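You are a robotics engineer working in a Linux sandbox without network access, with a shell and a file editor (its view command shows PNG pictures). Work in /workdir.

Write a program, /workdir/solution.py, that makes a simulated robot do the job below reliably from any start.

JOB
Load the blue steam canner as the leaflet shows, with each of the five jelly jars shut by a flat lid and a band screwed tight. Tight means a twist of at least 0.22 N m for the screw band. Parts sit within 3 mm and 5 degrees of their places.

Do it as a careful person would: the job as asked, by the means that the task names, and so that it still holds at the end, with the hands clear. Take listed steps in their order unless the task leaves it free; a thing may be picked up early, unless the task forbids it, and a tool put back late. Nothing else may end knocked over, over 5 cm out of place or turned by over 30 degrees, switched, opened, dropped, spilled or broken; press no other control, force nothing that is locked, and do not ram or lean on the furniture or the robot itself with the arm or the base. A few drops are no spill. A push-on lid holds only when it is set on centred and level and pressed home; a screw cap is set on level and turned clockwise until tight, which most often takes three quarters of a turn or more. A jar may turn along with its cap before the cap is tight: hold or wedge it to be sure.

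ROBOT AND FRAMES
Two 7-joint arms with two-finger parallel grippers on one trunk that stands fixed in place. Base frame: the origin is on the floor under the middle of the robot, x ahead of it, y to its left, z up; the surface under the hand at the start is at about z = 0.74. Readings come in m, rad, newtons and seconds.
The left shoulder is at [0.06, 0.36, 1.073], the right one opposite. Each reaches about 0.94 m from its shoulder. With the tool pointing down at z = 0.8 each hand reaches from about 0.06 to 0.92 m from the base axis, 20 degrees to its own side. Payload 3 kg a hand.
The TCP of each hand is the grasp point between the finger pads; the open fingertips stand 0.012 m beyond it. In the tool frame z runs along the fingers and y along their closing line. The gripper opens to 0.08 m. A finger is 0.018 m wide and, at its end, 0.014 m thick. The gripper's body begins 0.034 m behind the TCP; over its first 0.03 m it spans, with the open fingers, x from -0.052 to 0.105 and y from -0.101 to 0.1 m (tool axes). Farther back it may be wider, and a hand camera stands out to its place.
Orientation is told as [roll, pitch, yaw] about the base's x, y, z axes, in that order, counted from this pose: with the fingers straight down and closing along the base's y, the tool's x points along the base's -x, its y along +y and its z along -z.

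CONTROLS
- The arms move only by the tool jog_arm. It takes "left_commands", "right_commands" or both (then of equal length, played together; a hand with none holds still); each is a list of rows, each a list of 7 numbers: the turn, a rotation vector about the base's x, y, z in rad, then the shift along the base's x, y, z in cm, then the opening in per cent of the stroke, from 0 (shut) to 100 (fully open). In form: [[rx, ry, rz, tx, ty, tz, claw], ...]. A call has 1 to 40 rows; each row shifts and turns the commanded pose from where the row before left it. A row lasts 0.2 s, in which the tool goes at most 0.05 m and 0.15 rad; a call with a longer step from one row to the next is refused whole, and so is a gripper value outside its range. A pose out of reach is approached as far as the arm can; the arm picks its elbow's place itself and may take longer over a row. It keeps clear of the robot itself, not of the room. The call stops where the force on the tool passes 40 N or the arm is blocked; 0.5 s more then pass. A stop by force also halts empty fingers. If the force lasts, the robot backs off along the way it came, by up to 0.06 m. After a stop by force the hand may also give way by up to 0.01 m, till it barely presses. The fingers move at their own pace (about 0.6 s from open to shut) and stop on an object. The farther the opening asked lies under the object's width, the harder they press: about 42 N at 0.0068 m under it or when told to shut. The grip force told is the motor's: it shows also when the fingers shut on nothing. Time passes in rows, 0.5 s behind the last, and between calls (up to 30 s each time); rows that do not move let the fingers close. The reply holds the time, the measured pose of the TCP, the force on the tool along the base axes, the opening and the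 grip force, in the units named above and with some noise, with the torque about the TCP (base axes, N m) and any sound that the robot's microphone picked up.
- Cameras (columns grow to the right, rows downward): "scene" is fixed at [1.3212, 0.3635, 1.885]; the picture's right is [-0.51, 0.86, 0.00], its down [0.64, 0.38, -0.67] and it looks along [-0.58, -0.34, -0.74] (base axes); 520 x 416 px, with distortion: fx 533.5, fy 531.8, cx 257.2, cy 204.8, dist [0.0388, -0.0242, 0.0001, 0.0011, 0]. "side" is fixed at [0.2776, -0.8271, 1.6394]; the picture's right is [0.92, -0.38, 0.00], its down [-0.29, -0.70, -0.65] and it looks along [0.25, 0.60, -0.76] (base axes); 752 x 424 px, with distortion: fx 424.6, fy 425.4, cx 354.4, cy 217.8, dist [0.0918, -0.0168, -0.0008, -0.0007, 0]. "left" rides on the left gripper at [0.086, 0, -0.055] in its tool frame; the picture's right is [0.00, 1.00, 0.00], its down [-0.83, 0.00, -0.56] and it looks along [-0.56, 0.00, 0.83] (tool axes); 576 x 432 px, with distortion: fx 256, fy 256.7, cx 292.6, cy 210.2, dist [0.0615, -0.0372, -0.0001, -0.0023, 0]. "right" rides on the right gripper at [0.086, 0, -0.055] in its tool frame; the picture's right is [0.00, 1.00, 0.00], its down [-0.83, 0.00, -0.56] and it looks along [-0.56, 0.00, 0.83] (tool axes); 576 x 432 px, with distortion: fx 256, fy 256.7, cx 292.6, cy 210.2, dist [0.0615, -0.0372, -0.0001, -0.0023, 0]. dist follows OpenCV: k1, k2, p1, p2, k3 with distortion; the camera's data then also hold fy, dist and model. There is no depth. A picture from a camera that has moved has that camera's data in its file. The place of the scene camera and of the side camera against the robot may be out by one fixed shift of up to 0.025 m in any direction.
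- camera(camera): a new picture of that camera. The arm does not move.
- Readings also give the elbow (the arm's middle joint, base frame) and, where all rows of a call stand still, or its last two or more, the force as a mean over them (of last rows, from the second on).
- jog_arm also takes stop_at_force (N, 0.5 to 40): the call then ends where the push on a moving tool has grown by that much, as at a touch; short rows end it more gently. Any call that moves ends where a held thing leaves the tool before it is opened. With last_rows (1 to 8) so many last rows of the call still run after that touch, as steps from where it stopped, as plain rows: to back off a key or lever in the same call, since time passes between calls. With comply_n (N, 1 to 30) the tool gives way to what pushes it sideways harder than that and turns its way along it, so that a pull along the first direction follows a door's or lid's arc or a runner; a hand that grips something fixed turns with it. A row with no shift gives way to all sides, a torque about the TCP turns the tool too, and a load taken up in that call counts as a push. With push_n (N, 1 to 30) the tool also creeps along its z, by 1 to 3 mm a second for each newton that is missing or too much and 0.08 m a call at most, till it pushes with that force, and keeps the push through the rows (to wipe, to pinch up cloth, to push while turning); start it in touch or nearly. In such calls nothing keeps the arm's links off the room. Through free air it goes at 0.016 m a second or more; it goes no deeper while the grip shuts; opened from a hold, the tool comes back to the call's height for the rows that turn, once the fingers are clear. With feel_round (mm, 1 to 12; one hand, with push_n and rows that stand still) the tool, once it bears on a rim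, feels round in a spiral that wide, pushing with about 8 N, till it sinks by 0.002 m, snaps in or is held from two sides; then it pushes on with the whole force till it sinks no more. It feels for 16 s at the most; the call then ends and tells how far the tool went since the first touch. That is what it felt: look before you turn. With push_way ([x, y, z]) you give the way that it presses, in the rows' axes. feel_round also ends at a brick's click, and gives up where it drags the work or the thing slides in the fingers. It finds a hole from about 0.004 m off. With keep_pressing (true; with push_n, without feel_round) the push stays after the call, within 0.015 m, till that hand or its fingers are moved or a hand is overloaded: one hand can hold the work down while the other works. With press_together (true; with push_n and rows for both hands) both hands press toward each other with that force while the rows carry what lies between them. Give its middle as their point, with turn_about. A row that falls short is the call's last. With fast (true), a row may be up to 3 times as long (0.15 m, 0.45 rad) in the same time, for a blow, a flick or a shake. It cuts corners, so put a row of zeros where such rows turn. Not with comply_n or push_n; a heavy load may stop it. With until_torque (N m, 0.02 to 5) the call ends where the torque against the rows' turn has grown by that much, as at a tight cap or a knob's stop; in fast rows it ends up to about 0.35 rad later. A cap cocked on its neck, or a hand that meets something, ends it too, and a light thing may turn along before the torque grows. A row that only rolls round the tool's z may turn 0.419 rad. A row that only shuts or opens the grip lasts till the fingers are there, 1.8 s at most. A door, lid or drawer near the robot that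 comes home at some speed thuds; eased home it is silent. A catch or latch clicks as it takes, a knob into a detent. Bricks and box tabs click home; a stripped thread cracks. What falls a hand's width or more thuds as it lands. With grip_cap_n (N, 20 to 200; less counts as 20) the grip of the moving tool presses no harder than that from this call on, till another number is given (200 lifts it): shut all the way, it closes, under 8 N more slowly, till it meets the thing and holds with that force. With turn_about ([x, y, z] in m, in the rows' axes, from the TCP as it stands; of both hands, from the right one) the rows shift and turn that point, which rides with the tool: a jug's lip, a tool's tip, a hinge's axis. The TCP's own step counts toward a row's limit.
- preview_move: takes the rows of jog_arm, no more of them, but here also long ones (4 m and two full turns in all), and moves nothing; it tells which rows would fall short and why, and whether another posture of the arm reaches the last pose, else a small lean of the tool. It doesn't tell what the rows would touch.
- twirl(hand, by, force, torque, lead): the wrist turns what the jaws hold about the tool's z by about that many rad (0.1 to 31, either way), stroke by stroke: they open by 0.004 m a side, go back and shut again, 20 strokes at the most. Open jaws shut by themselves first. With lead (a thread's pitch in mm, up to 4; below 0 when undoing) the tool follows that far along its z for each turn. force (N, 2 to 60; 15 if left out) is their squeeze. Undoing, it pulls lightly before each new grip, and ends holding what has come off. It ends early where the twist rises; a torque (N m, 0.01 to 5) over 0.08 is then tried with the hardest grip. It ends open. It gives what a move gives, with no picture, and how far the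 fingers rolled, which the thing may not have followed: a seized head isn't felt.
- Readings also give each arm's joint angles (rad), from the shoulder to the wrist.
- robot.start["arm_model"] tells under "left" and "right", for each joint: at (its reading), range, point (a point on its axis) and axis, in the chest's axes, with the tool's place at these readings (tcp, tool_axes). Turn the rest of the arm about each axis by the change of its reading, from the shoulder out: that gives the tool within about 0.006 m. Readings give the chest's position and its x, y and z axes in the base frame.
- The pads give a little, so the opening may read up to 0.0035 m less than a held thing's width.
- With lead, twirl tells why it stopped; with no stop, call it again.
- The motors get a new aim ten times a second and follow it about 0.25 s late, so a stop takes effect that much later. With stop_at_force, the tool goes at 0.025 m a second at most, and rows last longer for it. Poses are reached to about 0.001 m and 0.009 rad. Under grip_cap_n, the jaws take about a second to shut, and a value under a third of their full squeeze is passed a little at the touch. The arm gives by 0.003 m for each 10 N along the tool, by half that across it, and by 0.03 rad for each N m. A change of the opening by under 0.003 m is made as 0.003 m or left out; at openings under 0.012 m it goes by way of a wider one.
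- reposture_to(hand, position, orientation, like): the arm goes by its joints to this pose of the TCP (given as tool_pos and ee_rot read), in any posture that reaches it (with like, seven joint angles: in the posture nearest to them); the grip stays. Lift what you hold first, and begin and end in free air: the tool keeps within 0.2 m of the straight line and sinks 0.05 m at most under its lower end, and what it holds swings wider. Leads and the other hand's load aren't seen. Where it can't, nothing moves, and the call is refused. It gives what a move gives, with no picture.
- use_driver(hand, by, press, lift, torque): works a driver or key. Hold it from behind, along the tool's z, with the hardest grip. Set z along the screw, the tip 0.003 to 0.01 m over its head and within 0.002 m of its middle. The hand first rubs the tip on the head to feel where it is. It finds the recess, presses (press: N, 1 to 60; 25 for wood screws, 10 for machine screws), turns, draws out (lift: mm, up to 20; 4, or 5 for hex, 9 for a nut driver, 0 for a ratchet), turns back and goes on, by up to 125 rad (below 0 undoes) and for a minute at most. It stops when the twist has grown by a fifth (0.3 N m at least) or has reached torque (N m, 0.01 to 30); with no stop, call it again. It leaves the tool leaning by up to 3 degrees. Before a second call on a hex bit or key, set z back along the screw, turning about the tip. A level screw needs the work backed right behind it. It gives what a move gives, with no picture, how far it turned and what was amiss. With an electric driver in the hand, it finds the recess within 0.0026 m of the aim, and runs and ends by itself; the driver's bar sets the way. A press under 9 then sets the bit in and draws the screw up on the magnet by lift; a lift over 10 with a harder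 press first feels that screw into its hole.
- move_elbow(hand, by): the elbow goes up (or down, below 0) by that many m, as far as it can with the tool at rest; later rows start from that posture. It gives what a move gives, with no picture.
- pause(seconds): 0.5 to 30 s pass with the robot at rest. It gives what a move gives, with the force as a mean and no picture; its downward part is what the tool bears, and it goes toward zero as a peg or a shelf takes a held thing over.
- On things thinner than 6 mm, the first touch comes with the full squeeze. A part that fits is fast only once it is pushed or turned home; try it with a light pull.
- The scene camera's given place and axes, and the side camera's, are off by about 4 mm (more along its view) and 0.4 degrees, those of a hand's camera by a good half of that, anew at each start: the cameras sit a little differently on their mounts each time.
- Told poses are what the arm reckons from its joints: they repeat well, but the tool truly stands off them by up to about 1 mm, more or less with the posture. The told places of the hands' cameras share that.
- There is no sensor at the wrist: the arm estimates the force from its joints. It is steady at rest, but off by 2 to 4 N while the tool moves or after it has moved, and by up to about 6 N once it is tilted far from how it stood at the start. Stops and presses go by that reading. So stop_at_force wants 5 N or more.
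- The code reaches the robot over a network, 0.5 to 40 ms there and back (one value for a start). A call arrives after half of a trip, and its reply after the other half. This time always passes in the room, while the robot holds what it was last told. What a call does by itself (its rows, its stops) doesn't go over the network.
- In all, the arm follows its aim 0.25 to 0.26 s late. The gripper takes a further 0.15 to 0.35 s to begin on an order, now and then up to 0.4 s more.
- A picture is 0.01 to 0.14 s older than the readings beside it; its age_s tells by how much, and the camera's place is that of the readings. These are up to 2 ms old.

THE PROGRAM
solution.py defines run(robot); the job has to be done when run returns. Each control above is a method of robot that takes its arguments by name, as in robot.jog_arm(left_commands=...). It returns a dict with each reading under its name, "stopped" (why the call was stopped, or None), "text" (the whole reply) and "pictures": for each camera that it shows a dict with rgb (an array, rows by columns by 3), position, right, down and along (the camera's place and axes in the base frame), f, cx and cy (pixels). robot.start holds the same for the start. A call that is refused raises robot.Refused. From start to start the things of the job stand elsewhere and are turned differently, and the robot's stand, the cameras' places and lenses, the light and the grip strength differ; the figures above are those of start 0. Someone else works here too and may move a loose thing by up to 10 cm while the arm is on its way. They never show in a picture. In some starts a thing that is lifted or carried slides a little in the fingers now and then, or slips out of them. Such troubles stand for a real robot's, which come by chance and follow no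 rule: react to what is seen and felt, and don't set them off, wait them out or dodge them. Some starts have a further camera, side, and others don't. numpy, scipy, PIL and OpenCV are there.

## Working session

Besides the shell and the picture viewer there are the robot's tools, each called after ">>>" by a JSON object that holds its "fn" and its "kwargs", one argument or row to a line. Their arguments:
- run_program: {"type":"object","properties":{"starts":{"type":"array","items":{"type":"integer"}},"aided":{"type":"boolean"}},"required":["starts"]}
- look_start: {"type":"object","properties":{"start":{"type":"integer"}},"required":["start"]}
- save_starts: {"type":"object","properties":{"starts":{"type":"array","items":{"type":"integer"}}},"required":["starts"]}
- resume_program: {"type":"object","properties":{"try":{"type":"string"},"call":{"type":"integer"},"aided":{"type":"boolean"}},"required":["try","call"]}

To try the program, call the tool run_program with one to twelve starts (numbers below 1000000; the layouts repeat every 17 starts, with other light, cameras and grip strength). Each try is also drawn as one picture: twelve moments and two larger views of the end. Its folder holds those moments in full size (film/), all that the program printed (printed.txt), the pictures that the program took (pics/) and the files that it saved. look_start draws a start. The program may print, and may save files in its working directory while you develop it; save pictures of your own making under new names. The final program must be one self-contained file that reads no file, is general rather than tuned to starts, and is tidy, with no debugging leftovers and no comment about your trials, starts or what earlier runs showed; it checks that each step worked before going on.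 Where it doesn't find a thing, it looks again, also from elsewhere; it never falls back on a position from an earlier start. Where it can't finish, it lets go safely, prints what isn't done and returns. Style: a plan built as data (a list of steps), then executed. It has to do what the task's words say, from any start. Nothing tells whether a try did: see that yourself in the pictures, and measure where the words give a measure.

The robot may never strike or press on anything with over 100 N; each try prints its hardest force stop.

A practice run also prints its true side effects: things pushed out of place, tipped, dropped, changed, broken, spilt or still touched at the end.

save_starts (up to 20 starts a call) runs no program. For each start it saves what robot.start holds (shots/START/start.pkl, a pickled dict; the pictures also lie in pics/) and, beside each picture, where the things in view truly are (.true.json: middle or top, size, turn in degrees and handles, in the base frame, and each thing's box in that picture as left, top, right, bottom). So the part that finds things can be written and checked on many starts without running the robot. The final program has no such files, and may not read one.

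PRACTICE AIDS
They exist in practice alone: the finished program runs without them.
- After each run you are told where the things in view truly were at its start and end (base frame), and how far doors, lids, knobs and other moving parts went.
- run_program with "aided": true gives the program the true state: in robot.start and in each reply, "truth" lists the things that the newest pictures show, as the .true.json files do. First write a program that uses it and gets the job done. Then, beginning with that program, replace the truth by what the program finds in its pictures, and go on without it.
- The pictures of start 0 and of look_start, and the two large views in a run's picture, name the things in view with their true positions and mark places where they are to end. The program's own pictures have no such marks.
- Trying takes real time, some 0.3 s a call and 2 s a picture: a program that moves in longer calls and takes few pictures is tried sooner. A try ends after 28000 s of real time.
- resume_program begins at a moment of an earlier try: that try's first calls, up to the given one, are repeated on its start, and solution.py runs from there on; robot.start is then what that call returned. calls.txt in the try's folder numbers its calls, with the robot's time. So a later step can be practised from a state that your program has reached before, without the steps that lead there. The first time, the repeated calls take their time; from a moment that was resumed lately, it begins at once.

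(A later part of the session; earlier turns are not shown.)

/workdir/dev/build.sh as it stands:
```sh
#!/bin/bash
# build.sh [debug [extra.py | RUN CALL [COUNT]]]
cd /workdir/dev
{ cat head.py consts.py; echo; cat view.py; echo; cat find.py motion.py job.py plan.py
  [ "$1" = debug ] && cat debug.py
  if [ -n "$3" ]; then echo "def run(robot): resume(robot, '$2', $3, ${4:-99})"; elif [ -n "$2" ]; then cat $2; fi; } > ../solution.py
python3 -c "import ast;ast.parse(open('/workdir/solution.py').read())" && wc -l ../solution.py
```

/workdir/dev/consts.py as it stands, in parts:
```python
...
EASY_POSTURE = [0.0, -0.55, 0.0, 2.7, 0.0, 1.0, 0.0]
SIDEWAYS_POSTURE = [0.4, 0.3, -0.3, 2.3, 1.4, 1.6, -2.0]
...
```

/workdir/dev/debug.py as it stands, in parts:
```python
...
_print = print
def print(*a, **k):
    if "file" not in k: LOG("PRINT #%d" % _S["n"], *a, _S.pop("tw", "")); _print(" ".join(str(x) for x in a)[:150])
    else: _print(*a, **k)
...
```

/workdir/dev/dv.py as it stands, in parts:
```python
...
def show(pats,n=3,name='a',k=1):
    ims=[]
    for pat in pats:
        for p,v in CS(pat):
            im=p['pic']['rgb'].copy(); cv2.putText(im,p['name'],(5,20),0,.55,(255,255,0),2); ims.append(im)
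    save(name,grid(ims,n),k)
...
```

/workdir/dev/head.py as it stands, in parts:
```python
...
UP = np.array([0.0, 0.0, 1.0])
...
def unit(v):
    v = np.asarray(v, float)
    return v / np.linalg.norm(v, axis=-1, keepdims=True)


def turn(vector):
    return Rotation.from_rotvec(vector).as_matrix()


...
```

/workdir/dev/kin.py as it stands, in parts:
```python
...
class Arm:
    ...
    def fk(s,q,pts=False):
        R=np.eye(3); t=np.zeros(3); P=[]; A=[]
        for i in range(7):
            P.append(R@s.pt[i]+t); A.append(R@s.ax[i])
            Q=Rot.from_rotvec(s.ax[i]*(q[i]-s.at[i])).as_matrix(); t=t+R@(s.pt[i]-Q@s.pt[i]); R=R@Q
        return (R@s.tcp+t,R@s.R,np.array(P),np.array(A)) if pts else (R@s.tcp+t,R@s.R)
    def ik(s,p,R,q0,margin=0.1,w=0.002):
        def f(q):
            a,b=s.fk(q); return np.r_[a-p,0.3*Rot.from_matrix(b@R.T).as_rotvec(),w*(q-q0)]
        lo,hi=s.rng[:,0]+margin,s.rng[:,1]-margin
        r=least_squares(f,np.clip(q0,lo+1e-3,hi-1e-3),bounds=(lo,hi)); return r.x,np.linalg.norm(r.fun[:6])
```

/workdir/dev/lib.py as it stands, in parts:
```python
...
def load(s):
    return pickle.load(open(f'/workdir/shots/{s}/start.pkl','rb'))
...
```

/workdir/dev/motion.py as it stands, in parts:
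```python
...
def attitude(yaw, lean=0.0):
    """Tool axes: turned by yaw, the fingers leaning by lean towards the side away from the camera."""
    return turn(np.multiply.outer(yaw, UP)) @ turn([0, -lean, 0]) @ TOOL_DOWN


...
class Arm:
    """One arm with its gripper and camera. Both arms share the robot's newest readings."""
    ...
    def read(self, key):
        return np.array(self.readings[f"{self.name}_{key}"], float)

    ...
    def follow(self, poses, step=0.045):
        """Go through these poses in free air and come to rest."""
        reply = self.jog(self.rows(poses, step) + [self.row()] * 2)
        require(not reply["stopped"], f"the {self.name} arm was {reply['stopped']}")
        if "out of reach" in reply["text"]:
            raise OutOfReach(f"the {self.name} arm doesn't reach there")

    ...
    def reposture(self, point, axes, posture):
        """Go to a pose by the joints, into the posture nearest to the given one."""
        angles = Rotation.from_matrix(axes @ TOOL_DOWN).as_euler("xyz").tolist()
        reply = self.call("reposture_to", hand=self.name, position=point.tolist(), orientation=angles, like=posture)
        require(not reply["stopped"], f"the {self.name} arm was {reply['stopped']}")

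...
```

```bash
cd /workdir/runs; ../dev/lg 038_start74 20 175 200 | head -60; cat ../dev/dv.py
```

```text
 53.5 #22 locate rack [ 0.8604 -0.4045] moved [2.4 3.5] fit 0.41 err [1.4 2.5] z0.740 tilt 0
 53.5 #22 locate rack [ 0.8576 -0.4079] moved [-0.4 0.1] fit 0.37 err [-1.4 -0.9] z0.740 tilt 0
 53.5 #22 locate rack [ 0.863 -0.4076] moved [5. 0.4] fit 0.39 err [ 4. -0.6] z0.740 tilt 0
 53.5 #22 calibrate_camera [right] -> [-0.2 1.9 -0. ] [0.06 0.07 0.02] yaw 252.2 true [0.859, -0.407] z0.740 yaw -90 tilt 0
 53.5 STEP #22 rack into the pan
 59.6 #24 locate pan [ 0.8109 -0.0894] moved [2.9 4.6] fit 0.43 err [0.9 0.6] z0.740 tilt 0
 65.2 #26 locate pan [ 0.8119 -0.0895] moved [3.9 4.5] fit 0.38 err [1.9 0.5] z0.740 tilt 0
 70.9 #28 locate pan [ 0.8118 -0.0902] moved [3.8 3.8] fit 0.39 err [ 1.8 -0.2] z0.740 tilt 0
 70.9 #28 sight_round [right pan [ 0.808 -0.094 0.74 ]] -> [ 0.8115 -0.0897 0.74 ] 
 70.9 #28 choose [right [[ 0.8605 -0.4064 0.796 ]] [ 0.8115 -0.0897 0.8 ] 0.0400 0.5500] -> [0 A(0.00,0.14) A(0.73,0.14)] 
 75.8 #30 locate rack [ 0.8609 -0.4066] moved [ 0.3 -0.2] fit 0.42 err [1.9 0.4] z0.740 tilt 0
 77.3 #32 locate rack [ 0.8607 -0.4067] moved [-0.2 -0.1] fit 0.46 err [1.7 0.3] z0.740 tilt 0
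 83.8 #37 grasp [right rack [ 0.8607 -0.4067 0.796 ] 0.0215] -> at [ 0.8612 -0.4071 0.7963] w 0.0216 true [0.859, -0.407] z0.740 yaw -90 tilt 0
 89.3 #40 slide rack 0.0 true [-1. -0.8 0.3] tilt 0
 99.4 #44 right {f6} [ 0.8122 -0.09 0.8001] yaw 0.73 F [ 0.9 -1.1 -2.3] T [0. 0.02 0.35] w 0.0216 touch29
 99.4 #44 lower rack -> [ 0.8115 -0.0897 0.744 ] at [ 0.8122 -0.09 0.8001] left -0.2 true [0.811, -0.091] z0.744 yaw -48 tilt 0
 103.4 #48 locate rack [ 0.8122 -0.0907] moved [ 0.7 -1.1] fit 0.45 err [1.2 0.3] z0.744 tilt 0
 103.4 STEP #48 check the left camera
 124.2 #55 locate rack [ 0.8152 -0.0921] moved [ 3. -1.4] fit 0.37 err [ 4.2 -1.1] z0.744 tilt 0
 124.2 #55 locate rack [ 0.8043 -0.0842] moved [-7.9 6.5] fit 0.26 err [-6.7 6.8] z0.744 tilt 0
 124.2 #55 locate rack [ 0.8109 -0.0919] moved [-1.3 -1.2] fit 0.49 err [-0.1 -0.9] z0.744 tilt 0
 124.2 PRINT #55 check the left camera: the rack's holes aren't clear 
 136.0 #58 left reposture [0.42 0.42 1.05] [-0.1 -0.6 -0.1 2.7 -0.1 1. -0.1] 
 183.0 #80 locate rack [ 0.815 -0.0921] moved [ 2.8 -1.3] fit 0.38 err [ 4. -1.1] z0.744 tilt 0
 183.0 #80 locate rack [ 0.8048 -0.0844] moved [-7.4 6.4] fit 0.25 err [-6.2 6.6] z0.744 tilt 0
 183.0 #80 locate rack [ 0.8109 -0.0917] moved [-1.3 -1. ] fit 0.51 err [-0.1 -0.7] z0.744 tilt 0
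 183.0 PRINT #80 check the left camera: the rack's holes aren't clear 
 194.5 #83 left reposture [0.42 0.42 1.05] [-0.1 -0.5 -0.1 2.7 -0.1 1. -0.1] 
 242.2 #105 locate rack [ 0.8152 -0.0921] moved [ 2.9 -1.3] fit 0.35 err [ 4.2 -1.1] z0.744 tilt 0
 242.2 #105 locate rack [ 0.8124 -0.0946] moved [ 0.1 -3.9] fit 0.30 err [ 1.4 -3.6] z0.744 tilt 0
 242.2 #105 locate rack [ 0.811 -0.0918] moved [-1.2 -1.1] fit 0.49 err [-0. -0.8] z0.744 tilt 0
 242.2 #105 calibrate_camera [left] -> [ 0.3 -2. 3.2] [ 0.11 -0.12 -0.08] yaw 293.7 true [0.811, -0.091] z0.744 yaw -48 tilt 0
 242.2 STEP #105 jar 1 into the rack
 242.2 #105 serve [left empty 0.8350] -> 3 
 242.2 #105 choose [left [[0.6555 0.1163 0.785 ] [ 0.6175 -0.0457 0.785 ] [0.6555 0.2803 0.785 ] [0.5615 0.0983 0.785 ] [0.8455 0.0983 0.785 ]] [ 0.759 -0.0612 0.8 ] 0.0640 0.4500] -> [3 A(-1.26,0.22)
 248.9 #107 locate jar [0.5618 0.099 ] moved [0.2 0.7] fit 0.42 err [0.8 0. ] z0.740 tilt 0
 250.3 #109 locate jar [0.5616 0.0983] moved [-0.2 -0.7] fit 0.46 err [ 0.6 -0.7] z0.740 tilt 0
 257.6 #114 grasp [left jar [0.5616 0.0983 0.785 ] 0.0510] -> at [0.5616 0.0983 0.7848] w 0.0511 true [0.562, 0.099] z0.740 yaw -3 tilt 0
 262.5 #117 slide jar 0.0 true [-0.1 0.1 0.1] tilt 1
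 262.5 #117 sight_pocket [_ 3] -> [ 0.7592 -0.0611 0.755 ] 
 269.8 #121 left {f6} [ 0.7589 -0.0617 0.7998] yaw -0.63 F [ 1.2 -1. 1.2] T [ 0.22 0.15 -0.02] w 0.0511 touch15
 269.8 #121 lower jar -> [ 0.7592 -0.0611 0.755 ] at [ 0.7589 -0.0617 0.7998] left -0.0 true [0.759, -0.061] z0.755 yaw 34 tilt 0
 273.6 #125 locate jar [ 0.7595 -0.0621] moved [ 0.3 -0.9] fit 0.46 err [ 0.5 -1.1] z0.755 tilt 0
 273.6 STEP #125 jar 2 into the rack
 284.2 #128 locate knob [ 0.8123 -0.0905] moved [1.4 0.9] fit 0.40 err [1.3 0.5] z0.744 tilt 0
 285.6 #130 locate knob [ 0.8116 -0.0907] moved [-0.8 -0.2] fit 0.29 err [0.6 0.3] z0.744 tilt 0
 291.6 #135 grasp [right knob [ 0.8116 -0.0907 0.802 ] 0.0215] -> at [ 0.8124 -0.0908 0.8014] w 0.0214 true [0.811, -0.091] z0.744 yaw -48 tilt 0
 300.7 #140 follow_rack 52 of 52 yaw 58 true [0.809, -0.091] z0.744 yaw 3 tilt 0 [2.8]
 305.0 #142 locate knob [ 0.8105 -0.0904] moved [-1. -0.8] fit 0.38 err [1.5 0.6] z0.744 tilt 0
 306.5 #144 locate knob [ 0.8102 -0.0907] moved [-0.4 -0.3] fit 0.29 err [1.2 0.3] z0.744 tilt 0
 312.6 #149 grasp [right knob [ 0.8102 -0.0907 0.802 ] 0.0215] -> at [ 0.8095 -0.0911 0.8032] w 0.0216 true [0.809, -0.091] z0.744 yaw 3 tilt 0
 321.6 #154 follow_rack 0 of 52 yaw 58 true [0.811, -0.089] z0.744 yaw 55 tilt 0 [50.3]
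 321.6 #154 turn_rack [1.8151] -> 
 321.6 #154 serve [left empty 0.8350] -> 2 
 328.2 #156 right reposture [ 0.42 -0.42 1.05] [-0.1 -0.6 -0.1 2.7 -0.1 1. -0.1] 
 328.2 #156 choose [left [[0.6555 0.1163 0.785 ] [ 0.6175 -0.0457 0.785 ] [0.6555 0.2803 0.785 ] [0.8455 0.0983 0.785 ]] [ 0.7732 -0.0435 0.8 ] 0.0640 0.4500] -> [0 A(-1.15,0.30) A(-1.05,0.30)] 
 332.1 #158 locate jar [0.6556 0.118 ] moved [0.1 1.7] fit 0.43 err [0.6 0. ] z0.740 tilt 0
 333.6 #160 locate jar [0.6558 0.1176] moved [ 0.2 -0.4] fit 0.46 err [ 0.8 -0.4] z0.740 tilt 0
 340.8 #165 grasp [left jar [0.6558 0.1176 0.785 ] 0.0510] -> at [0.6554 0.1174 0.7849] w 0.0513 true [0.655, 0.118] z0.740 yaw 115 tilt 0
 345.3 #168 slide jar 0.0 true [ 0.1 0.3 -1.5] tilt 0
import sys,os,pickle,glob; sys.path.insert(0,'/workdir/dev')
import lib
from lib import pk,save,grid
for _f in ('head','consts','view','find'):
    if os.path.exists(f'/workdir/dev/{_f}.py'): exec(compile(open(f'/workdir/dev/{_f}.py').read(),_f,'exec'))
def hand(p):
    d=lambda h:np.linalg.norm(np.array(p['state'][h+'_tool_pos'])-p['pic']['position']); return min(('left','right'),key=d)
WOOD={}
def V(p,mount=np.zeros(6),run=None):
    h=hand(p); s=p['state']; cam=Camera(); cam.mount=mount
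    if run:
        if (run,h) not in WOOD:
            q=sorted(glob.glob(f'/workdir/runs/{run}/p*_{h}_*.pkl'))[0]; q=pickle.load(open(q,'rb')); c=Camera(); View(q['pic'],c,np.array(q['state'][h+'_tool_pos']),Rotation.from_euler('xyz',q['state'][h+'_ee_rot']).as_matrix()@TOOL_DOWN,.08); WOOD[run,h]=c.wood
        cam.wood=WOOD[run,h]
    return View(p['pic'],cam,np.array(s[h+'_tool_pos']),Rotation.from_euler('xyz',s[h+'_ee_rot']).as_matrix()@TOOL_DOWN,s[h+'_width'])
def TT(p,name): return [t for t in p['truth'] if name in t['name']]
def TC(p,name): return [np.array(t['centre']) for t in TT(p,name)]
S11=(17,19,20,21,30,18,22,23,28,31,32,26)
def draw(v,curves,k=2,col=(0,255,0)):
    im=cv2.resize(v.picture['rgb'],None,fx=k,fy=k,interpolation=cv2.INTER_CUBIC)
    for u,w in ((v.pixels(np.concatenate([np.reshape(c,(-1,3)) for c in curves]))+.5)*k-.5) if len(curves) else []:
        if abs(u)<1e4 and abs(w)<1e4: cv2.circle(im,(int(round(u)),int(round(w))),1,col,-1)
    return im
def truecal(run,h):
    f=f'/workdir/dev/cache_{run}_{h}.pkl'
    if os.path.exists(f): return pickle.load(open(f,'rb'))
    D=[]
    for p in pk(run,f'p*_{h}_*.pkl'):
        t=TT(p,'rack')[0]; c=np.array(t['centre']); z=.751 if c[2]<.773 else .755
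        if c[2]>.777 or np.linalg.norm(c-p['pic']['position'])>.27: continue
        v=V(p); d=dark_dots(v,at(c,z),.1); H=rack_holes([*c[:2],np.radians(t['yaw']-18)],z)
        if len(d) and len(match(d,H,.006)[0])>=13: D.append((v,v.pixels(d),H,z))
    x=np.zeros(6+3*len(D))
    if not D: return x
    def HH(x,k,H): c=H.mean(0); q=x[6+3*k:9+3*k]; return (H-c)@turn([0,0,q[2]]).T+c+[q[0],q[1],0]
    for g in (.007,.003):
        M=[]
        for k,(v,uv,H,z) in enumerate(D): v.remount(x[:6]); M.append(match(v.ground(uv,z),HH(x,k,H),g))
        def fn(x):
            for v,*_ in D: v.remount(x[:6])
            return np.concatenate([(v.pixels(HH(x,k,H)[i])-uv[d]).ravel()*.3 for k,((v,uv,H,z),(d,i)) in enumerate(zip(D,M))]+[x[:3]/.006,x[3:6]/.008,x[6:]/np.tile([.0005,.0005,.005],len(D))])
        x=least_squares(fn,x,loss='soft_l1',x_scale=.001).x
    pickle.dump(x[:6],open(f,'wb')); return x[:6]
R9=[f'009_start{s}' for s in (1,2,3,4,6,9)]; R11=[f'011_start{s}' for s in S11]
def views(runs,pat):
    for r in runs:
        for f in sorted(glob.glob(f'/workdir/runs/{r}/{pat}')):
            p=pickle.load(open(f,'rb')); p['name']=r[:3]+'_'+r.split('start')[1]+'/'+os.path.basename(f)[:-4]; yield p,V(p,truecal(r,hand(p)),r)
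def nearest(p,v,name): return min(TC(p,name),key=lambda c:apart(c,v.tcp))
def shots(ss):
    for s in ss:
        st=lib.load(s); T=lib.alltruth(s)
        for h in ('left','right'):
            p={'pic':st['pictures'][h],'state':st,'truth':T,'name':f'shot{s}/{h}'}; yield p,V(p)

NAME={'pan':'pan','rack':'rack','jar':'jelly','lid':'sealing','band':'band','dome':'dome'}
FOOT={'pan':.74,'rack':.74,'jar':.74,'lid':.758,'band':.74,'dome':.74}
np.set_printoptions(linewidth=200,suppress=True)
def C(f):
    p=pickle.load(open(f,'rb')); p['pic']['rgb']=cv2.imdecode(p['pic']['rgb'],1); p['name']=f.split('runs/')[1][:-4].replace('start','')
    h=p['hand']; s=p['state']; cam=Camera(); cam.mount=p['mount']; cam.wood=p['wood']
    return p,View(p['pic'],cam,np.array(s[h+'_tool_pos']),Rotation.from_euler('xyz',s[h+'_ee_rot']).as_matrix()@TOOL_DOWN,s[h+'_width'])
def CS(pat): return (C(f) for f in sorted(glob.glob('/workdir/runs/'+pat+'.pkl')))
def show(pats,n=3,name='a',k=1):
    ims=[]
    for pat in pats:
        for p,v in CS(pat):
            im=p['pic']['rgb'].copy(); cv2.putText(im,p['name'],(5,20),0,.55,(255,255,0),2); ims.append(im)
    save(name,grid(ims,n),k)
def meter_curves(d,a):
    u=unit(np.cross(a,[.6,.7,.4])); w=np.cross(a,u); x,y,_=ring(DIAL_RADIUS,0,30).T; rim=x[:,None]*u+y[:,None]*w
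    return [d+rim-DIAL_HALF*a,d+rim+DIAL_HALF*a,d+np.linspace(0,STEM_TIP,10)[:,None]*a]
def meter_crop(v,d,a,h=50,k=4):
    im=cv2.copyMakeBorder(draw(v,meter_curves(d,a),k),999,999,999,999,0); u,w=(v.pixels(d+.01*a)*k).astype(int).clip(-500,2500)+999; return im[w-h*k:w+h*k,u-h*k:u+h*k]
```

```bash
cd /workdir/dev; python3 - <<'EOF'
from dv import *
show(['038_start74/c0140*','038_start74/c0154*','038_start74/c005[135]*','038_start73/c0[6-9]*band-4-t_approach'][:3],3)
EOF
grep -h follow_rack /workdir/runs/038*/log.txt | awk '{print $4, $6, "|", $NF}' | tr '\n' ';' | cut -c1-1500
```

```text
0 0 | 1.0];0 0 | 0.1];0 0 | 1.1];-48 -46 | 1.9];-45 -46 | 1.6];-49 -52 | 1.4];-57 -52 | 2.8];53 48 | 1.2];44 48 | 1.2];52 52 | [2.8];0 52 | [50.3];0 0 | 1.0];0 0 | 3.0];28 28 | 1.3];0 0 | 2.1];0 0 | 0.7];0 0 | 0.6];-46 -46 | 2.8];-48 -46 | 2.7];49 52 | 3.3];48 48 | 2.4];52 48 | 1.6];-42 -44 | 1.2];-44 -44 | 2.9];38 40 | 1.7];42 40 | 3.3];-38 -40 | 2.7];-42 -40 | 1.4];27 28 | 2.0];0 0 | 1.8];0 0 | 3.0];0 0 | 1.0];0 0 | 1.3];0 0 | 0.7];0 0 | 0.7];
```

View /workdir/v/a.png

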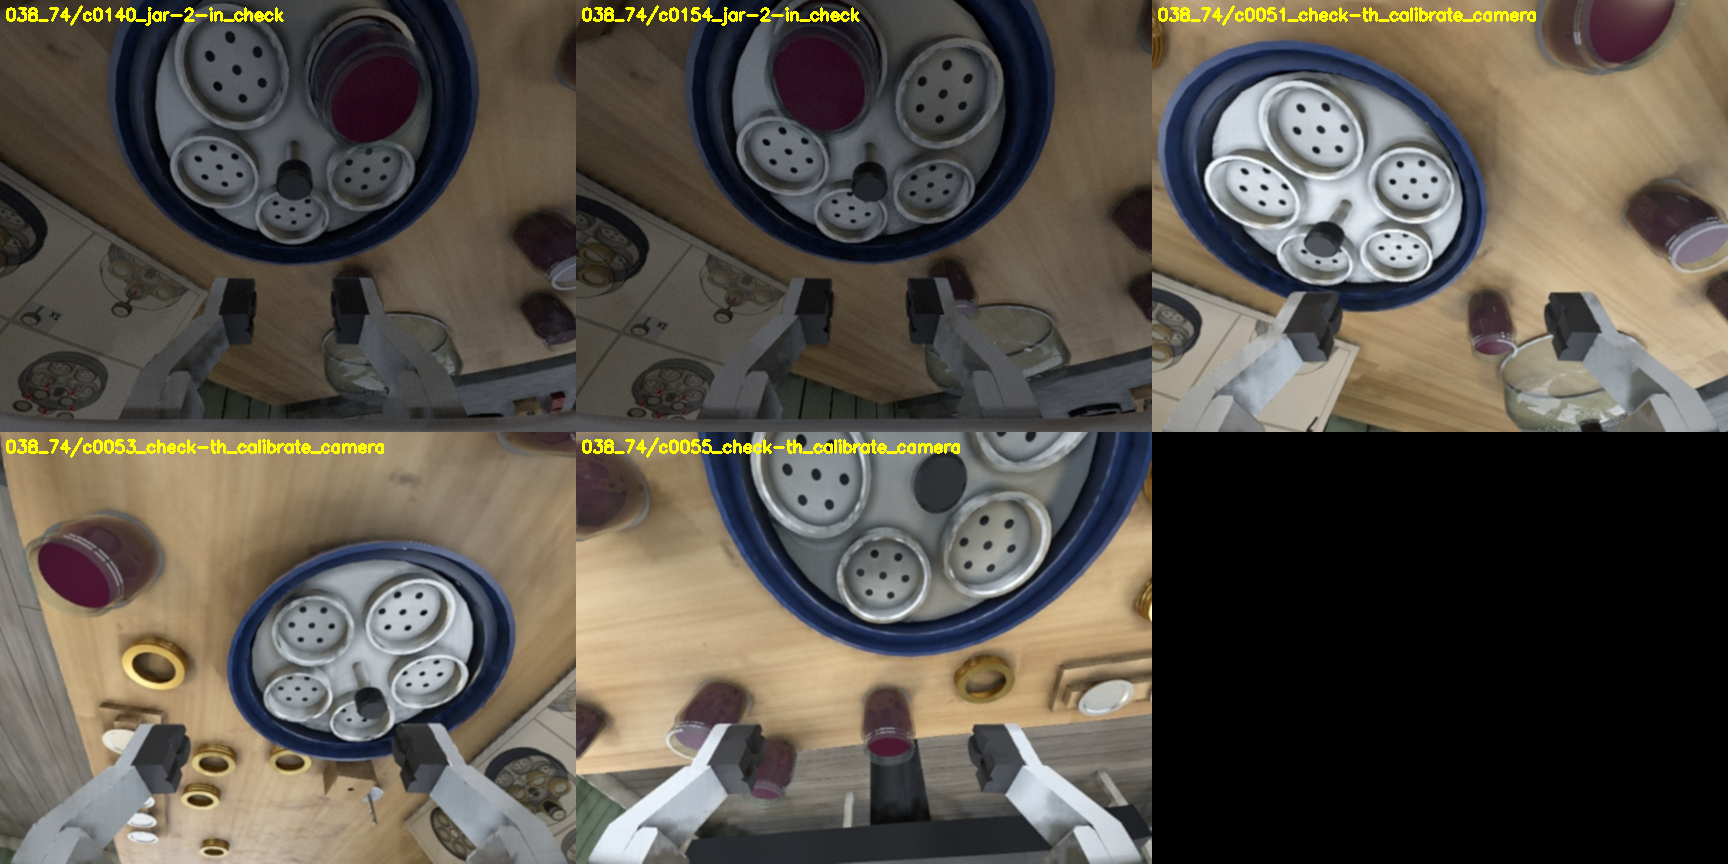

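```bash
cd /workdir/runs; grep -H -e "reposture" 03[3-8]*/log.txt | grep -v "0.42 *-\?0.42" | sed -e 's/log.txt: *[0-9.]* *#[0-9]*//' -e 's/  */ /g' | grep -e right | cut -c1-120 | head -40; echo; grep -H -e "reposture" 03[8]*/log.txt | grep -v "0.42 *-\?0.42" | sed -e 's/log.txt: *[0-9.]* *#[0-9]*//' -e 's/  */ /g' | grep -e left | awk '!s[$1]++' | cut -c1-120; grep -c REFUSED 03[3-8]*/log.txt | grep -v ':0'; python3 - <<'EOF'
import pickle
d=pickle.load(open('/workdir/shots/0/start.pkl','rb'))
for h in ('left','right'):
    m=d['arm_model'][h]; print(h, m['range'], m['axis'])
EOF
sed -n 1,60p /workdir/dev/kin.py
```

```text
033_start53/ right reposture [ 0.59 -0.26 1. ] [ 0.1 0.3 -0.3 2.1 1.3 1.5 -2.4] 
033_start55/ right reposture [ 0.49 -0.26 1. ] [ 0. 0. -0.2 2.5 1.3 1.5 -2.5] 
033_start60/ right reposture [ 0.58 -0.26 1. ] [-0.2 0.4 -0.1 2.1 1.4 1.7 -2.5] 
033_start63/ right reposture [ 0.59 -0.26 1. ] [-0.1 0.3 -0.1 2.1 1.3 1.5 -2.5] 
033_start63/ right reposture [ 0.59 -0.26 1. ] [-0.1 0.3 -0.1 2.1 1.3 1.5 -2.5] 
033_start64/ right reposture [ 0.48 -0.26 1. ] [-0. 0. -0.2 2.5 1.2 1.5 -2.5] 
036_start52/ right reposture [ 0.56 -0.26 1. ] [-0.2 0.4 -0.1 2.2 1.5 1.9 -2.6] 
037_start59/ right reposture [ 0.54 -0.26 1. ] [ 0.2 0.3 -0.4 2.3 1.4 1.8 -1. ] 
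037_start59/ right reposture [ 0.54 -0.26 1. ] [ 0.2 0.3 -0.4 2.3 1.4 1.8 -1. ] 
037_start59/ right reposture [ 0.54 -0.26 1. ] [ 0.2 0.3 -0.4 2.3 1.4 1.8 -1. ] 
037_start59/ right reposture [ 0.54 -0.26 1. ] [ 0.2 0.3 -0.4 2.3 1.4 1.8 -1. ] 
038_start55/ right reposture [ 0.49 -0.26 1. ] [ 0. 0. -0.2 2.5 1.3 1.5 -2.5] 
038_start68/ right reposture [ 0.48 -0.26 1. ] [-0. -0.1 -0.1 2.5 1.1 1.2 -2.4] 
038_start68/ right reposture [ 0.48 -0.26 1. ] [ 0. 0. -0.2 2.5 1.2 1.5 -2.5] 
038_start71/ right reposture [ 0.54 -0.26 1. ] [-0. 0.2 -0.2 2.3 1.3 1.5 -2.5] 
038_start76/ right reposture [ 0.54 -0.26 1. ] [-0.2 0.3 -0.1 2.3 1.4 1.8 -2.6] 
038_start78/ right reposture [ 0.48 -0.26 1. ] [-0.2 0.2 -0.1 2.5 1.3 1.7 -2.6] 
038_start79/ right reposture [ 0.51 -0.26 1. ] [-0.1 0.1 -0.2 2.4 1.3 1.5 -2.5] 
038_start82/ right reposture [ 0.58 -0.26 1. ] [-0.2 0.4 -0.1 2.1 1.5 1.8 -2.6] 
038_start83/ right reposture [ 0.52 -0.26 1. ] [-0.2 0.4 -0.1 2.3 1.4 1.9 -2.7] 

038_start55/ left reposture [0.49 0.26 1. ] [-0.2 0.2 -0.1 2.4 1.3 1.7 -2.6] 
038_start68/ left reposture [0.48 0.26 1. ] [-0. -0.1 -0.1 2.5 1.1 1.2 -2.4] 
038_start71/ left reposture [0.54 0.26 1. ] [-0.1 0.3 -0.1 2.3 1.4 1.7 -2.6] 
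038_start73/ left reposture [0.59 0.26 1. ] [ 0.1 0.4 -0.4 2.1 1.5 1.8 -2.5] 
038_start75/ left reposture [0.49 0.26 1. ] [-0.2 0.2 -0.1 2.4 1.3 1.7 -2.6] 
038_start76/ left reposture [0.54 0.26 1. ] [-0.2 0.3 -0.1 2.3 1.4 1.7 -2.6] 
038_start78/ left reposture [0.48 0.26 1. ] [-0.2 0.2 -0.1 2.5 1.3 1.7 -2.6] 
038_start79/ left reposture [0.51 0.26 1. ] [-0.3 0.2 -0. 2.4 1.3 1.7 -2.6] 
038_start82/ left reposture [0.58 0.26 1. ] [ 0.1 0.4 -0.4 2.1 1.5 1.8 -2.5] 
038_start83/ left reposture [0.52 0.26 1. ] [-0.1 0.3 -0.1 2.3 1.4 1.7 -2.6] 
038_start84/ left reposture [0.48 0.26 1. ] [-0.2 0.2 -0.1 2.5 1.3 1.7 -2.6] 
038_start75/log.txt:12
038_start78/log.txt:1
038_start79/log.txt:1
038_start84/log.txt:12
left [[-2.86234, 2.86234], [-1.72788, 1.72788], [-2.86234, 2.86234], [0.10472, 3.03687], [-2.86234, 2.86234], [-0.57596, 3.12414], [-3.64774, 2.07694]] [[0.0, 0.0, -1.0], [0.2432, 0.97, 0.0], [0.2428, -0.0609, -0.9682], [0.3649, 0.9305, 0.033], [-0.7896, 0.2905, 0.5405], [0.3451, 0.9386, -0.0002], [0.0002, 0.0001, 1.0]]
right [[-2.86234, 2.86234], [-1.72788, 1.72788], [-2.86234, 2.86234], [0.10472, 3.03687], [-2.86234, 2.86234], [-0.57596, 3.12414], [-3.64774, 2.07694]] [[0.0, 0.0, 1.0], [-0.0492, 0.9988, 0.0], [-0.311, -0.0153, 0.9503], [-0.1258, 0.9917, -0.0252], [0.7736, 0.0822, -0.6284], [-0.1053, 0.9944, 0.0004], [-0.0008, 0.0003, -1.0]]
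import numpy as np
from scipy.spatial.transform import Rotation as Rot
from scipy.optimize import least_squares
class Arm:
    def __init__(s,st,h):
        m=st['arm_model'][h]; s.at=np.array(m['at']); s.rng=np.array(m['range']); s.pt=np.array(m['point'])+st['chest position']; s.ax=np.array(m['axis']); s.ax/=np.linalg.norm(s.ax,axis=1)[:,None]
        s.tcp=np.array(m['tcp'])+st['chest position']; s.R=np.array(m['tool_axes']).T
    def fk(s,q,pts=False):
        R=np.eye(3); t=np.zeros(3); P=[]; A=[]
        for i in range(7):
            P.append(R@s.pt[i]+t); A.append(R@s.ax[i])
            Q=Rot.from_rotvec(s.ax[i]*(q[i]-s.at[i])).as_matrix(); t=t+R@(s.pt[i]-Q@s.pt[i]); R=R@Q
        return (R@s.tcp+t,R@s.R,np.array(P),np.array(A)) if pts else (R@s.tcp+t,R@s.R)
    def ik(s,p,R,q0,margin=0.1,w=0.002):
        def f(q):
            a,b=s.fk(q); return np.r_[a-p,0.3*Rot.from_matrix(b@R.T).as_rotvec(),w*(q-q0)]
        lo,hi=s.rng[:,0]+margin,s.rng[:,1]-margin
        r=least_squares(f,np.clip(q0,lo+1e-3,hi-1e-3),bounds=(lo,hi)); return r.x,np.linalg.norm(r.fun[:6])
```

```bash
cd /workdir/dev; cat > t31.py <<'EOF'
from dv import *
import kin
exec(open('motion.py').read().split('class Arm')[0])
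st=pickle.load(open('/workdir/shots/0/start.pkl','rb')); A=kin.Arm(st,'right')
def test(q0,p,lean,like=SIDEWAYS_POSTURE,roll=0):
    q0=np.array(q0,float); p=np.array(p); R=attitude(np.pi/2,lean)@turn(roll*UP); q1,e=A.ik(p,R,np.array(like,float),margin=.03)
    P=np.array([A.fk(q0+s*(q1-q0))[0] for s in np.linspace(0,1,41)]); d=unit(P[-1]-P[0]); t=((P-P[0])@d).clip(0,np.linalg.norm(P[-1]-P[0]))
    return 'err %.4f dev %.3f sink %.3f'%(e,np.linalg.norm(P-P[0]-t[:,None]*d,axis=1).max(),min(P[0,2],P[-1,2])-P[:,2].min()),q1.round(1),P[:,1].max().round(2),P[:,0].min().round(2)
clean=[-0.07,-0.552,-0.093,2.667,-0.054,1.023,-0.119]
if __name__=='__main__':
  print('refused')
  print(test([0.396,-0.63,-0.532,2.651,-0.347,1.079,0.115],[.489,-.26,1],1.572))
  print(test(clean,[.48,-.26,1],1.77))
  print(test([0.262,-0.593,-0.407,2.655,-0.255,1.058,0.042],[.48,-.26,1],1.572))
  print(test([0.307,-0.602,-0.449,2.653,-0.286,1.066,0.072],[.5106,-.26,1],1.706))
  print('clean')
  for x in (.48,.52,.56,.6):
    for y in (-.26,-.2):
      for l in (1.3,1.56,1.77,1.9): print(x,y,l,test(clean,[x,y,1],l))
EOF
python3 t31.py
```

```text
refused
('err 0.0000 dev 0.074 sink 0.005', array([ 0.2,  0.2, -0.5,  2.4,  1.4,  1.8, -2.7]), np.float64(-0.26), np.float64(0.39))
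('err 0.0000 dev 0.078 sink 0.015', array([ 0.1,  0.3, -0.4,  2.4,  1.4,  2. , -2.7]), np.float64(-0.26), np.float64(0.39))
('err 0.0000 dev 0.071 sink 0.009', array([ 0.2,  0.2, -0.5,  2.5,  1.4,  1.8, -2.7]), np.float64(-0.26), np.float64(0.39))
('err 0.0000 dev 0.080 sink 0.007', array([ 0.1,  0.3, -0.4,  2.3,  1.5,  1.9, -2.7]), np.float64(-0.26), np.float64(0.39))
clean
0.48 -0.26 1.3 ('err 0.0000 dev 0.041 sink 0.003', array([ 0.2,  0. , -0.5,  2.5,  1.2,  1.5, -2.5]), np.float64(-0.26), np.float64(0.41))
0.48 -0.26 1.56 ('err 0.0000 dev 0.062 sink 0.010', array([ 0.2,  0.2, -0.5,  2.5,  1.4,  1.8, -2.7]), np.float64(-0.26), np.float64(0.4))
0.48 -0.26 1.77 ('err 0.0000 dev 0.078 sink 0.015', array([ 0.1,  0.3, -0.4,  2.4,  1.4,  2. , -2.7]), np.float64(-0.26), np.float64(0.39))
0.48 -0.26 1.9 ('err 0.0000 dev 0.086 sink 0.017', array([ 0.1,  0.4, -0.4,  2.4,  1.5,  2.1, -2.8]), np.float64(-0.25), np.float64(0.38))
0.48 -0.2 1.3 ('err 0.0000 dev 0.035 sink 0.001', array([ 0.3, -0. , -0.4,  2.5,  1.4,  1.4, -2.5]), np.float64(-0.2), np.float64(0.42))
0.48 -0.2 1.56 ('err 0.0000 dev 0.058 sink 0.009', array([ 0.3,  0.1, -0.4,  2.5,  1.5,  1.7, -2.6]), np.float64(-0.2), np.float64(0.4))
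0.48 -0.2 1.77 ('err 0.0000 dev 0.075 sink 0.014', array([ 0.2,  0.3, -0.4,  2.5,  1.6,  1.9, -2.7]), np.float64(-0.2), np.float64(0.39))
0.48 -0.2 1.9 ('err 0.0000 dev 0.083 sink 0.017', array([ 0.2,  0.4, -0.3,  2.4,  1.6,  2. , -2.8]), np.float64(-0.2), np.float64(0.38))
0.52 -0.26 1.3 ('err 0.0000 dev 0.041 sink 0.000', array([ 0.3,  0.1, -0.5,  2.4,  1.3,  1.5, -2.5]), np.float64(-0.26), np.float64(0.42))
0.52 -0.26 1.56 ('err 0.0000 dev 0.061 sink 0.005', array([ 0.2,  0.3, -0.4,  2.3,  1.4,  1.8, -2.6]), np.float64(-0.26), np.float64(0.41))
0.52 -0.26 1.77 ('err 0.0000 dev 0.076 sink 0.009', array([ 0.1,  0.4, -0.4,  2.3,  1.5,  2. , -2.7]), np.float64(-0.26), np.float64(0.4))
0.52 -0.26 1.9 ('err 0.0000 dev 0.084 sink 0.011', array([ 0.1,  0.5, -0.4,  2.3,  1.5,  2.1, -2.7]), np.float64(-0.25), np.float64(0.4))
0.52 -0.2 1.3 ('err 0.0000 dev 0.035 sink 0.000', array([ 0.3,  0.1, -0.4,  2.4,  1.4,  1.4, -2.5]), np.float64(-0.2), np.float64(0.42))
0.52 -0.2 1.56 ('err 0.0000 dev 0.057 sink 0.004', array([ 0.3,  0.2, -0.4,  2.4,  1.5,  1.7, -2.6]), np.float64(-0.2), np.float64(0.41))
0.52 -0.2 1.77 ('err 0.0000 dev 0.073 sink 0.008', array([ 0.2,  0.4, -0.4,  2.4,  1.6,  1.9, -2.7]), np.float64(-0.2), np.float64(0.4))
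0.52 -0.2 1.9 ('err 0.0000 dev 0.081 sink 0.011', array([ 0.2,  0.4, -0.3,  2.3,  1.6,  2. , -2.7]), np.float64(-0.2), np.float64(0.4))
0.56 -0.26 1.3 ('err 0.0000 dev 0.038 sink 0.000', array([ 0.2,  0.2, -0.4,  2.2,  1.3,  1.6, -2.5]), np.float64(-0.26), np.float64(0.42))
0.56 -0.26 1.56 ('err 0.0000 dev 0.057 sink 0.000', array([ 0.2,  0.4, -0.4,  2.2,  1.5,  1.8, -2.6]), np.float64(-0.26), np.float64(0.42))
0.56 -0.26 1.77 ('err 0.0000 dev 0.071 sink 0.002', array([ 0.1,  0.5, -0.4,  2.2,  1.5,  2. , -2.6]), np.float64(-0.26), np.float64(0.41))
0.56 -0.26 1.9 ('err 0.0000 dev 0.079 sink 0.004', array([ 0. ,  0.5, -0.3,  2.2,  1.6,  2.1, -2.6]), np.float64(-0.25), np.float64(0.41))
0.56 -0.2 1.3 ('err 0.0000 dev 0.033 sink 0.000', array([ 0.3,  0.2, -0.4,  2.3,  1.4,  1.5, -2.5]), np.float64(-0.2), np.float64(0.42))
0.56 -0.2 1.56 ('err 0.0000 dev 0.053 sink 0.000', array([ 0.3,  0.3, -0.4,  2.3,  1.5,  1.7, -2.6]), np.float64(-0.2), np.float64(0.42))
0.56 -0.2 1.77 ('err 0.0000 dev 0.068 sink 0.002', array([ 0.2,  0.4, -0.3,  2.2,  1.6,  1.9, -2.6]), np.float64(-0.2), np.float64(0.42))
0.56 -0.2 1.9 ('err 0.0000 dev 0.077 sink 0.004', array([ 0.1,  0.5, -0.3,  2.2,  1.7,  2. , -2.6]), np.float64(-0.2), np.float64(0.41))
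0.6 -0.26 1.3 ('err 0.0000 dev 0.032 sink 0.000', array([ 0.2,  0.3, -0.4,  2.1,  1.3,  1.6, -2.4]), np.float64(-0.26), np.float64(0.42))
0.6 -0.26 1.56 ('err 0.0000 dev 0.050 sink 0.000', array([ 0.1,  0.4, -0.4,  2.1,  1.5,  1.8, -2.5]), np.float64(-0.26), np.float64(0.42))
0.6 -0.26 1.77 ('err 0.0000 dev 0.064 sink 0.000', array([ 0.1,  0.5, -0.3,  2.1,  1.6,  2. , -2.6]), np.float64(-0.26), np.float64(0.42))
0.6 -0.26 1.9 ('err 0.0000 dev 0.072 sink 0.000', array([ 0. ,  0.6, -0.3,  2. ,  1.6,  2.1, -2.6]), np.float64(-0.25), np.float64(0.42))
0.6 -0.2 1.3 ('err 0.0000 dev 0.028 sink 0.000', array([ 0.3,  0.3, -0.4,  2.1,  1.4,  1.5, -2.4]), np.float64(-0.2), np.float64(0.42))
0.6 -0.2 1.56 ('err 0.0000 dev 0.047 sink 0.000', array([ 0.2,  0.4, -0.4,  2.1,  1.6,  1.7, -2.5]), np.float64(-0.2), np.float64(0.42))
0.6 -0.2 1.77 ('err 0.0000 dev 0.061 sink 0.000', array([ 0.2,  0.5, -0.3,  2.1,  1.7,  1.9, -2.6]), np.float64(-0.2), np.float64(0.42))
0.6 -0.2 1.9 ('err 0.0000 dev 0.070 sink 0.000', array([ 0.1,  0.6, -0.3,  2.1,  1.7,  2. , -2.6]), np.float64(-0.2), np.float64(0.42))
```

```bash
cd /workdir/dev; cat > x7.py <<'EOF'
def run(robot):
    readings = dict(robot.start); readings["arm_model"] = pickle.load(open("/workdir/runs/038_start84/state_0022.pkl","rb"))[3] if 0 else readings.get("arm_model")
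    if readings["arm_model"] is None:
        readings["arm_model"] = pickle.load(open(sorted(_glob.glob("/workdir/runs/038_start84/state_*.pkl"))[0],"rb"))[3]
    arm = Arm(robot, readings, "right"); arm.opening = 0.0
    out = []
    for roll in (0.0, np.pi / 2):
      for z in (1.0, 1.06):
        for y in (0.2, 0.26, 0.34):
          line = "roll %.1f z %.2f y %.2f:" % (roll, z, y)
          for x in (0.48, 0.53, 0.58):
            line += "  x%.2f " % x
            for lean in (1.57, 1.8, 2.0):
                if z > 1.03 and y != 0.26: continue
                try:
                    arm.reposture(np.array([x, -y, z]), attitude(np.pi / 2, lean) @ turn(roll * UP), SIDEWAYS_POSTURE); line += "o"
                    try: arm.reposture(arm.home, attitude(0), EASY_POSTURE)
                    except robot.Refused: line += "!"; _print(line, "stuck"); arm.follow([(arm.home, attitude(0))])
                except robot.Refused: line += "-"
          _print(line, "w %.4f" % arm.width)
EOF
./build.sh debug x7.py; grep -n -e "^ *98[0-9]" /workdir/runs/038_start84/calls.txt | cut -c1-160
```

```text
1521 ../solution.py
980:980 1612.9 s jog_arm
981:981 1614.5 s jog_arm
982:982 1619.0 s jog_arm
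983:983 1620.6 s reposture_to
984:984 1621.8 s jog_arm
985:985 1622.9 s jog_arm
986:986 1626.6 s jog_arm
987:987 1632.8 s jog_arm
988:988 1633.9 s jog_arm
989:989 1635.0 s jog_arm
```

>>> {"fn": "resume_program", "kwargs": {
  "try": "038_start84",
  "call": 983,
  "aided": true
}}

```text
start 84: the program ran to its end; ended at 2120 s after 136 calls; force stops 0; side effects: jc meter is still touched; picture: runs/039_start84/film.png
truly, at the start (base frame, m): canner pan middle [0.583, -0.022, 0.759], turned -88.0 degrees; jar rack middle [0.653, -0.452, 0.771], turned 178.0 degrees; small jelly jar middle [0.539, 0.27, 0.769], turned 28.0 degrees; flat sealing lid middle [0.401, -0.131, 0.76], turned -89.0 degrees; small jelly jar middle [0.411, 0.297, 0.769], turned -147.0 degrees; flat sealing lid middle [0.402, -0.194, 0.76], turned -89.0 degrees; small jelly jar middle [0.407, 0.165, 0.769], turned -88.0 degrees; flat sealing lid middle [0.404, -0.257, 0.76], turned -89.0 degrees; small jelly jar middle [0.395, -0.022, 0.769], turned 62.0 degrees; flat sealing lid middle [0.405, -0.32, 0.76], turned -89.0 degrees; small jelly jar middle [0.639, 0.156, 0.769], turned -93.0 degrees; flat sealing lid middle [0.406, -0.383, 0.76], turned -89.0 degrees; glass canner dome middle [0.717, 0.355, 0.787], turned -15.0 degrees; dial thermometer middle [0.739, -0.298, 0.763], turned -176.0 degrees; screw band middle [0.495, -0.18, 0.746], turned -90.0 degrees; screw band middle [0.512, -0.248, 0.746], turned -90.0 degrees
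truly, at the end (base frame, m): canner pan middle [0.583, -0.022, 0.759], turned -88.0 degrees; jar rack middle [0.582, -0.02, 0.775], turned -144.0 degrees; small jelly jar middle [0.583, -0.08, 0.784], turned -42.0 degrees; flat sealing lid middle [0.64, -0.037, 0.813], turned -103.0 degrees; small jelly jar middle [0.64, -0.037, 0.784], turned 165.0 degrees; flat sealing lid middle [0.547, 0.03, 0.813], turned -116.0 degrees; small jelly jar middle [0.547, 0.03, 0.784], turned -133.0 degrees; flat sealing lid middle [0.583, -0.08, 0.813], turned -113.0 degrees; small jelly jar middle [0.526, -0.038, 0.784], turned 106.0 degrees; flat sealing lid middle [0.526, -0.038, 0.813], turned -180.0 degrees; small jelly jar middle [0.618, 0.028, 0.784], turned -154.0 degrees; flat sealing lid middle [0.618, 0.028, 0.813], turned -103.0 degrees; glass canner dome middle [0.583, -0.02, 0.815], turned -52.0 degrees; dial thermometer middle [0.413, -0.42, 1.039], turned -168.0 degrees; screw band middle [0.64, -0.037, 0.81], turned -167.0 degrees; screw band middle [0.618, 0.028, 0.81], turned -113.0 degrees
roll 0.0 z 1.00 y 0.20:  x0.48 o--  x0.53 ooo  x0.58 ooo w 0.0058
roll 0.0 z 1.00 y 0.26:  x0.48 o--  x0.53 ooo  x0.58 ooo w 0.0058
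roll 0.0 z 1.00 y 0.34:  x0.48 o--  x0.53 ooo  x0.58 ooo w 0.0058
roll 0.0 z 1.06 y 0.20:  x0.48   x0.53   x0.58  w 0.0058
roll 0.0 z 1.06 y 0.26:  x0.48 o--  x0.53 ooo  x0.58 ooo w 0.0058
roll 0.0 z 1.06 y 0.34:  x0.48   x0.53   x0.58  w 0.0058
roll 1.6 z 1.00 y 0.20:  x0.48 ooo  x0.53 ooo  x0.58 ooo w 0.0058
roll 1.6 z 1.00 y 0.26:  x0.48 ooo  x0.53 ooo  x0.58 ooo w 0.0058
roll 1.6 z 1.00 y 0.34:  x0.48 ooo  x0.53 ooo  x0.58 ooo w 0.0058
roll 1.6 z 1.06 y 0.20:  x0.48   x0.53   x0.58  w 0.0058
roll 1.6 z 1.06 y 0.26:  x0.48 ooo  x0.53 ooo  x0.58 ooo w 0.0058
roll 1.6 z 1.06 y 0.34:  x0.48   x0.53   x0.58  w 0.0058
```

```bash
cd /workdir/dev; grep -n -m3 -e "PRINT.*band 4" /workdir/runs/038_start73/log.txt | cut -c1-120; N=$(grep -m1 -e "PRINT.*band 4" /workdir/runs/038_start73/log.txt | sed -e 's/.*#\([0-9]*\).*/\1/'); ./lg 038_start73 $((N-3)) $((N+32)) 170; ls /workdir/runs/038_start73/c0*band-4-t* | head -24 | xargs -n1 basename | tr '\n' ' '
```

```text
311:1210.0 PRINT #729 band 4 tight: the right arm was stopped in row 6 (right hand): the held thing left the tool; the c
321:1257.6 PRINT #753 band 4 tight: the shut jar has moved 
332:1311.0 PRINT #778 band 4 tight: the shut jar isn't where it was 
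1206.8 #727 grasp [right band [0.7403 0.017 0.818 ] 0.0500] -> at [0.7398 0.0167 0.8183] w 0.0508 true [0.809, -0.072] z0.803 yaw 11 tilt 0
1210.0 #729 right {} [ 0.6723 -0.0199 0.9663] yaw 0.44 F [-1.1 0.5 -0.6] T [ 0.21 -0.12 0.06] w 0.0114 stopped in row 6 (right hand): the held thing left the tool; the co
1210.0 SOUND ['heard: thud']
1210.0 PRINT #729 band 4 tight: the right arm was stopped in row 6 (right hand): the held thing left the tool; the commanded pose is now the measured one 
1247.1 #749 choose [right [[0.7389 0.0168 0.818 ]] [0.7389 0.0168 0.818 ] 0.0580 0.0000] -> [0 A(0.42,-0.00) A(0.42,-0.00)] 
1251.8 #751 locate shut jar NONE near [0.7389 0.0168 0.755 ] true [0.744, 0.018] z0.747 yaw -76 tilt 38
1257.6 #753 locate shut jar [0.754 0.0269] moved [15.1 10.2] fit 0.26 err [10. 8.9] z0.747 tilt 38
1257.6 PRINT #753 band 4 tight: the shut jar has moved 
c0720_band-4-t_approach.pkl c0722_band-4-t_approach.pkl c0736_band-4-t_survey.pkl c0739_band-4-t_survey.pkl c0741_band-4-t_survey.pkl c0743_band-4-t_survey.pkl c0746_band-4-t_survey.pkl c0748_band-4-t_survey.pkl c0751_band-4-t_approach.pkl c0753_band-4-t_approach.pkl c0759_band-4-t_survey.pkl c0762_band-4-t_survey.pkl c0764_band-4-t_survey.pkl c0766_band-4-t_survey.pkl c0769_band-4-t_survey.pkl c0771_band-4-t_survey.pkl c0774_band-4-t_approach.pkl c0776_band-4-t_approach.pkl c0778_band-4-t_approach.pkl c0785_band-4-t_survey.pkl c0788_band-4-t_survey.pkl c0790_band-4-t_survey.pkl c0792_band-4-t_survey.pkl c0795_band-4-t_survey.pkl 
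```

```bash
cd /workdir/dev; python3 - <<'EOF'
from dv import *
show(['038_start73/c0751*','038_start73/c0753*','038_start73/c0776*','038_start73/c0746*'],2)
EOF
```

```text
(no output)
```

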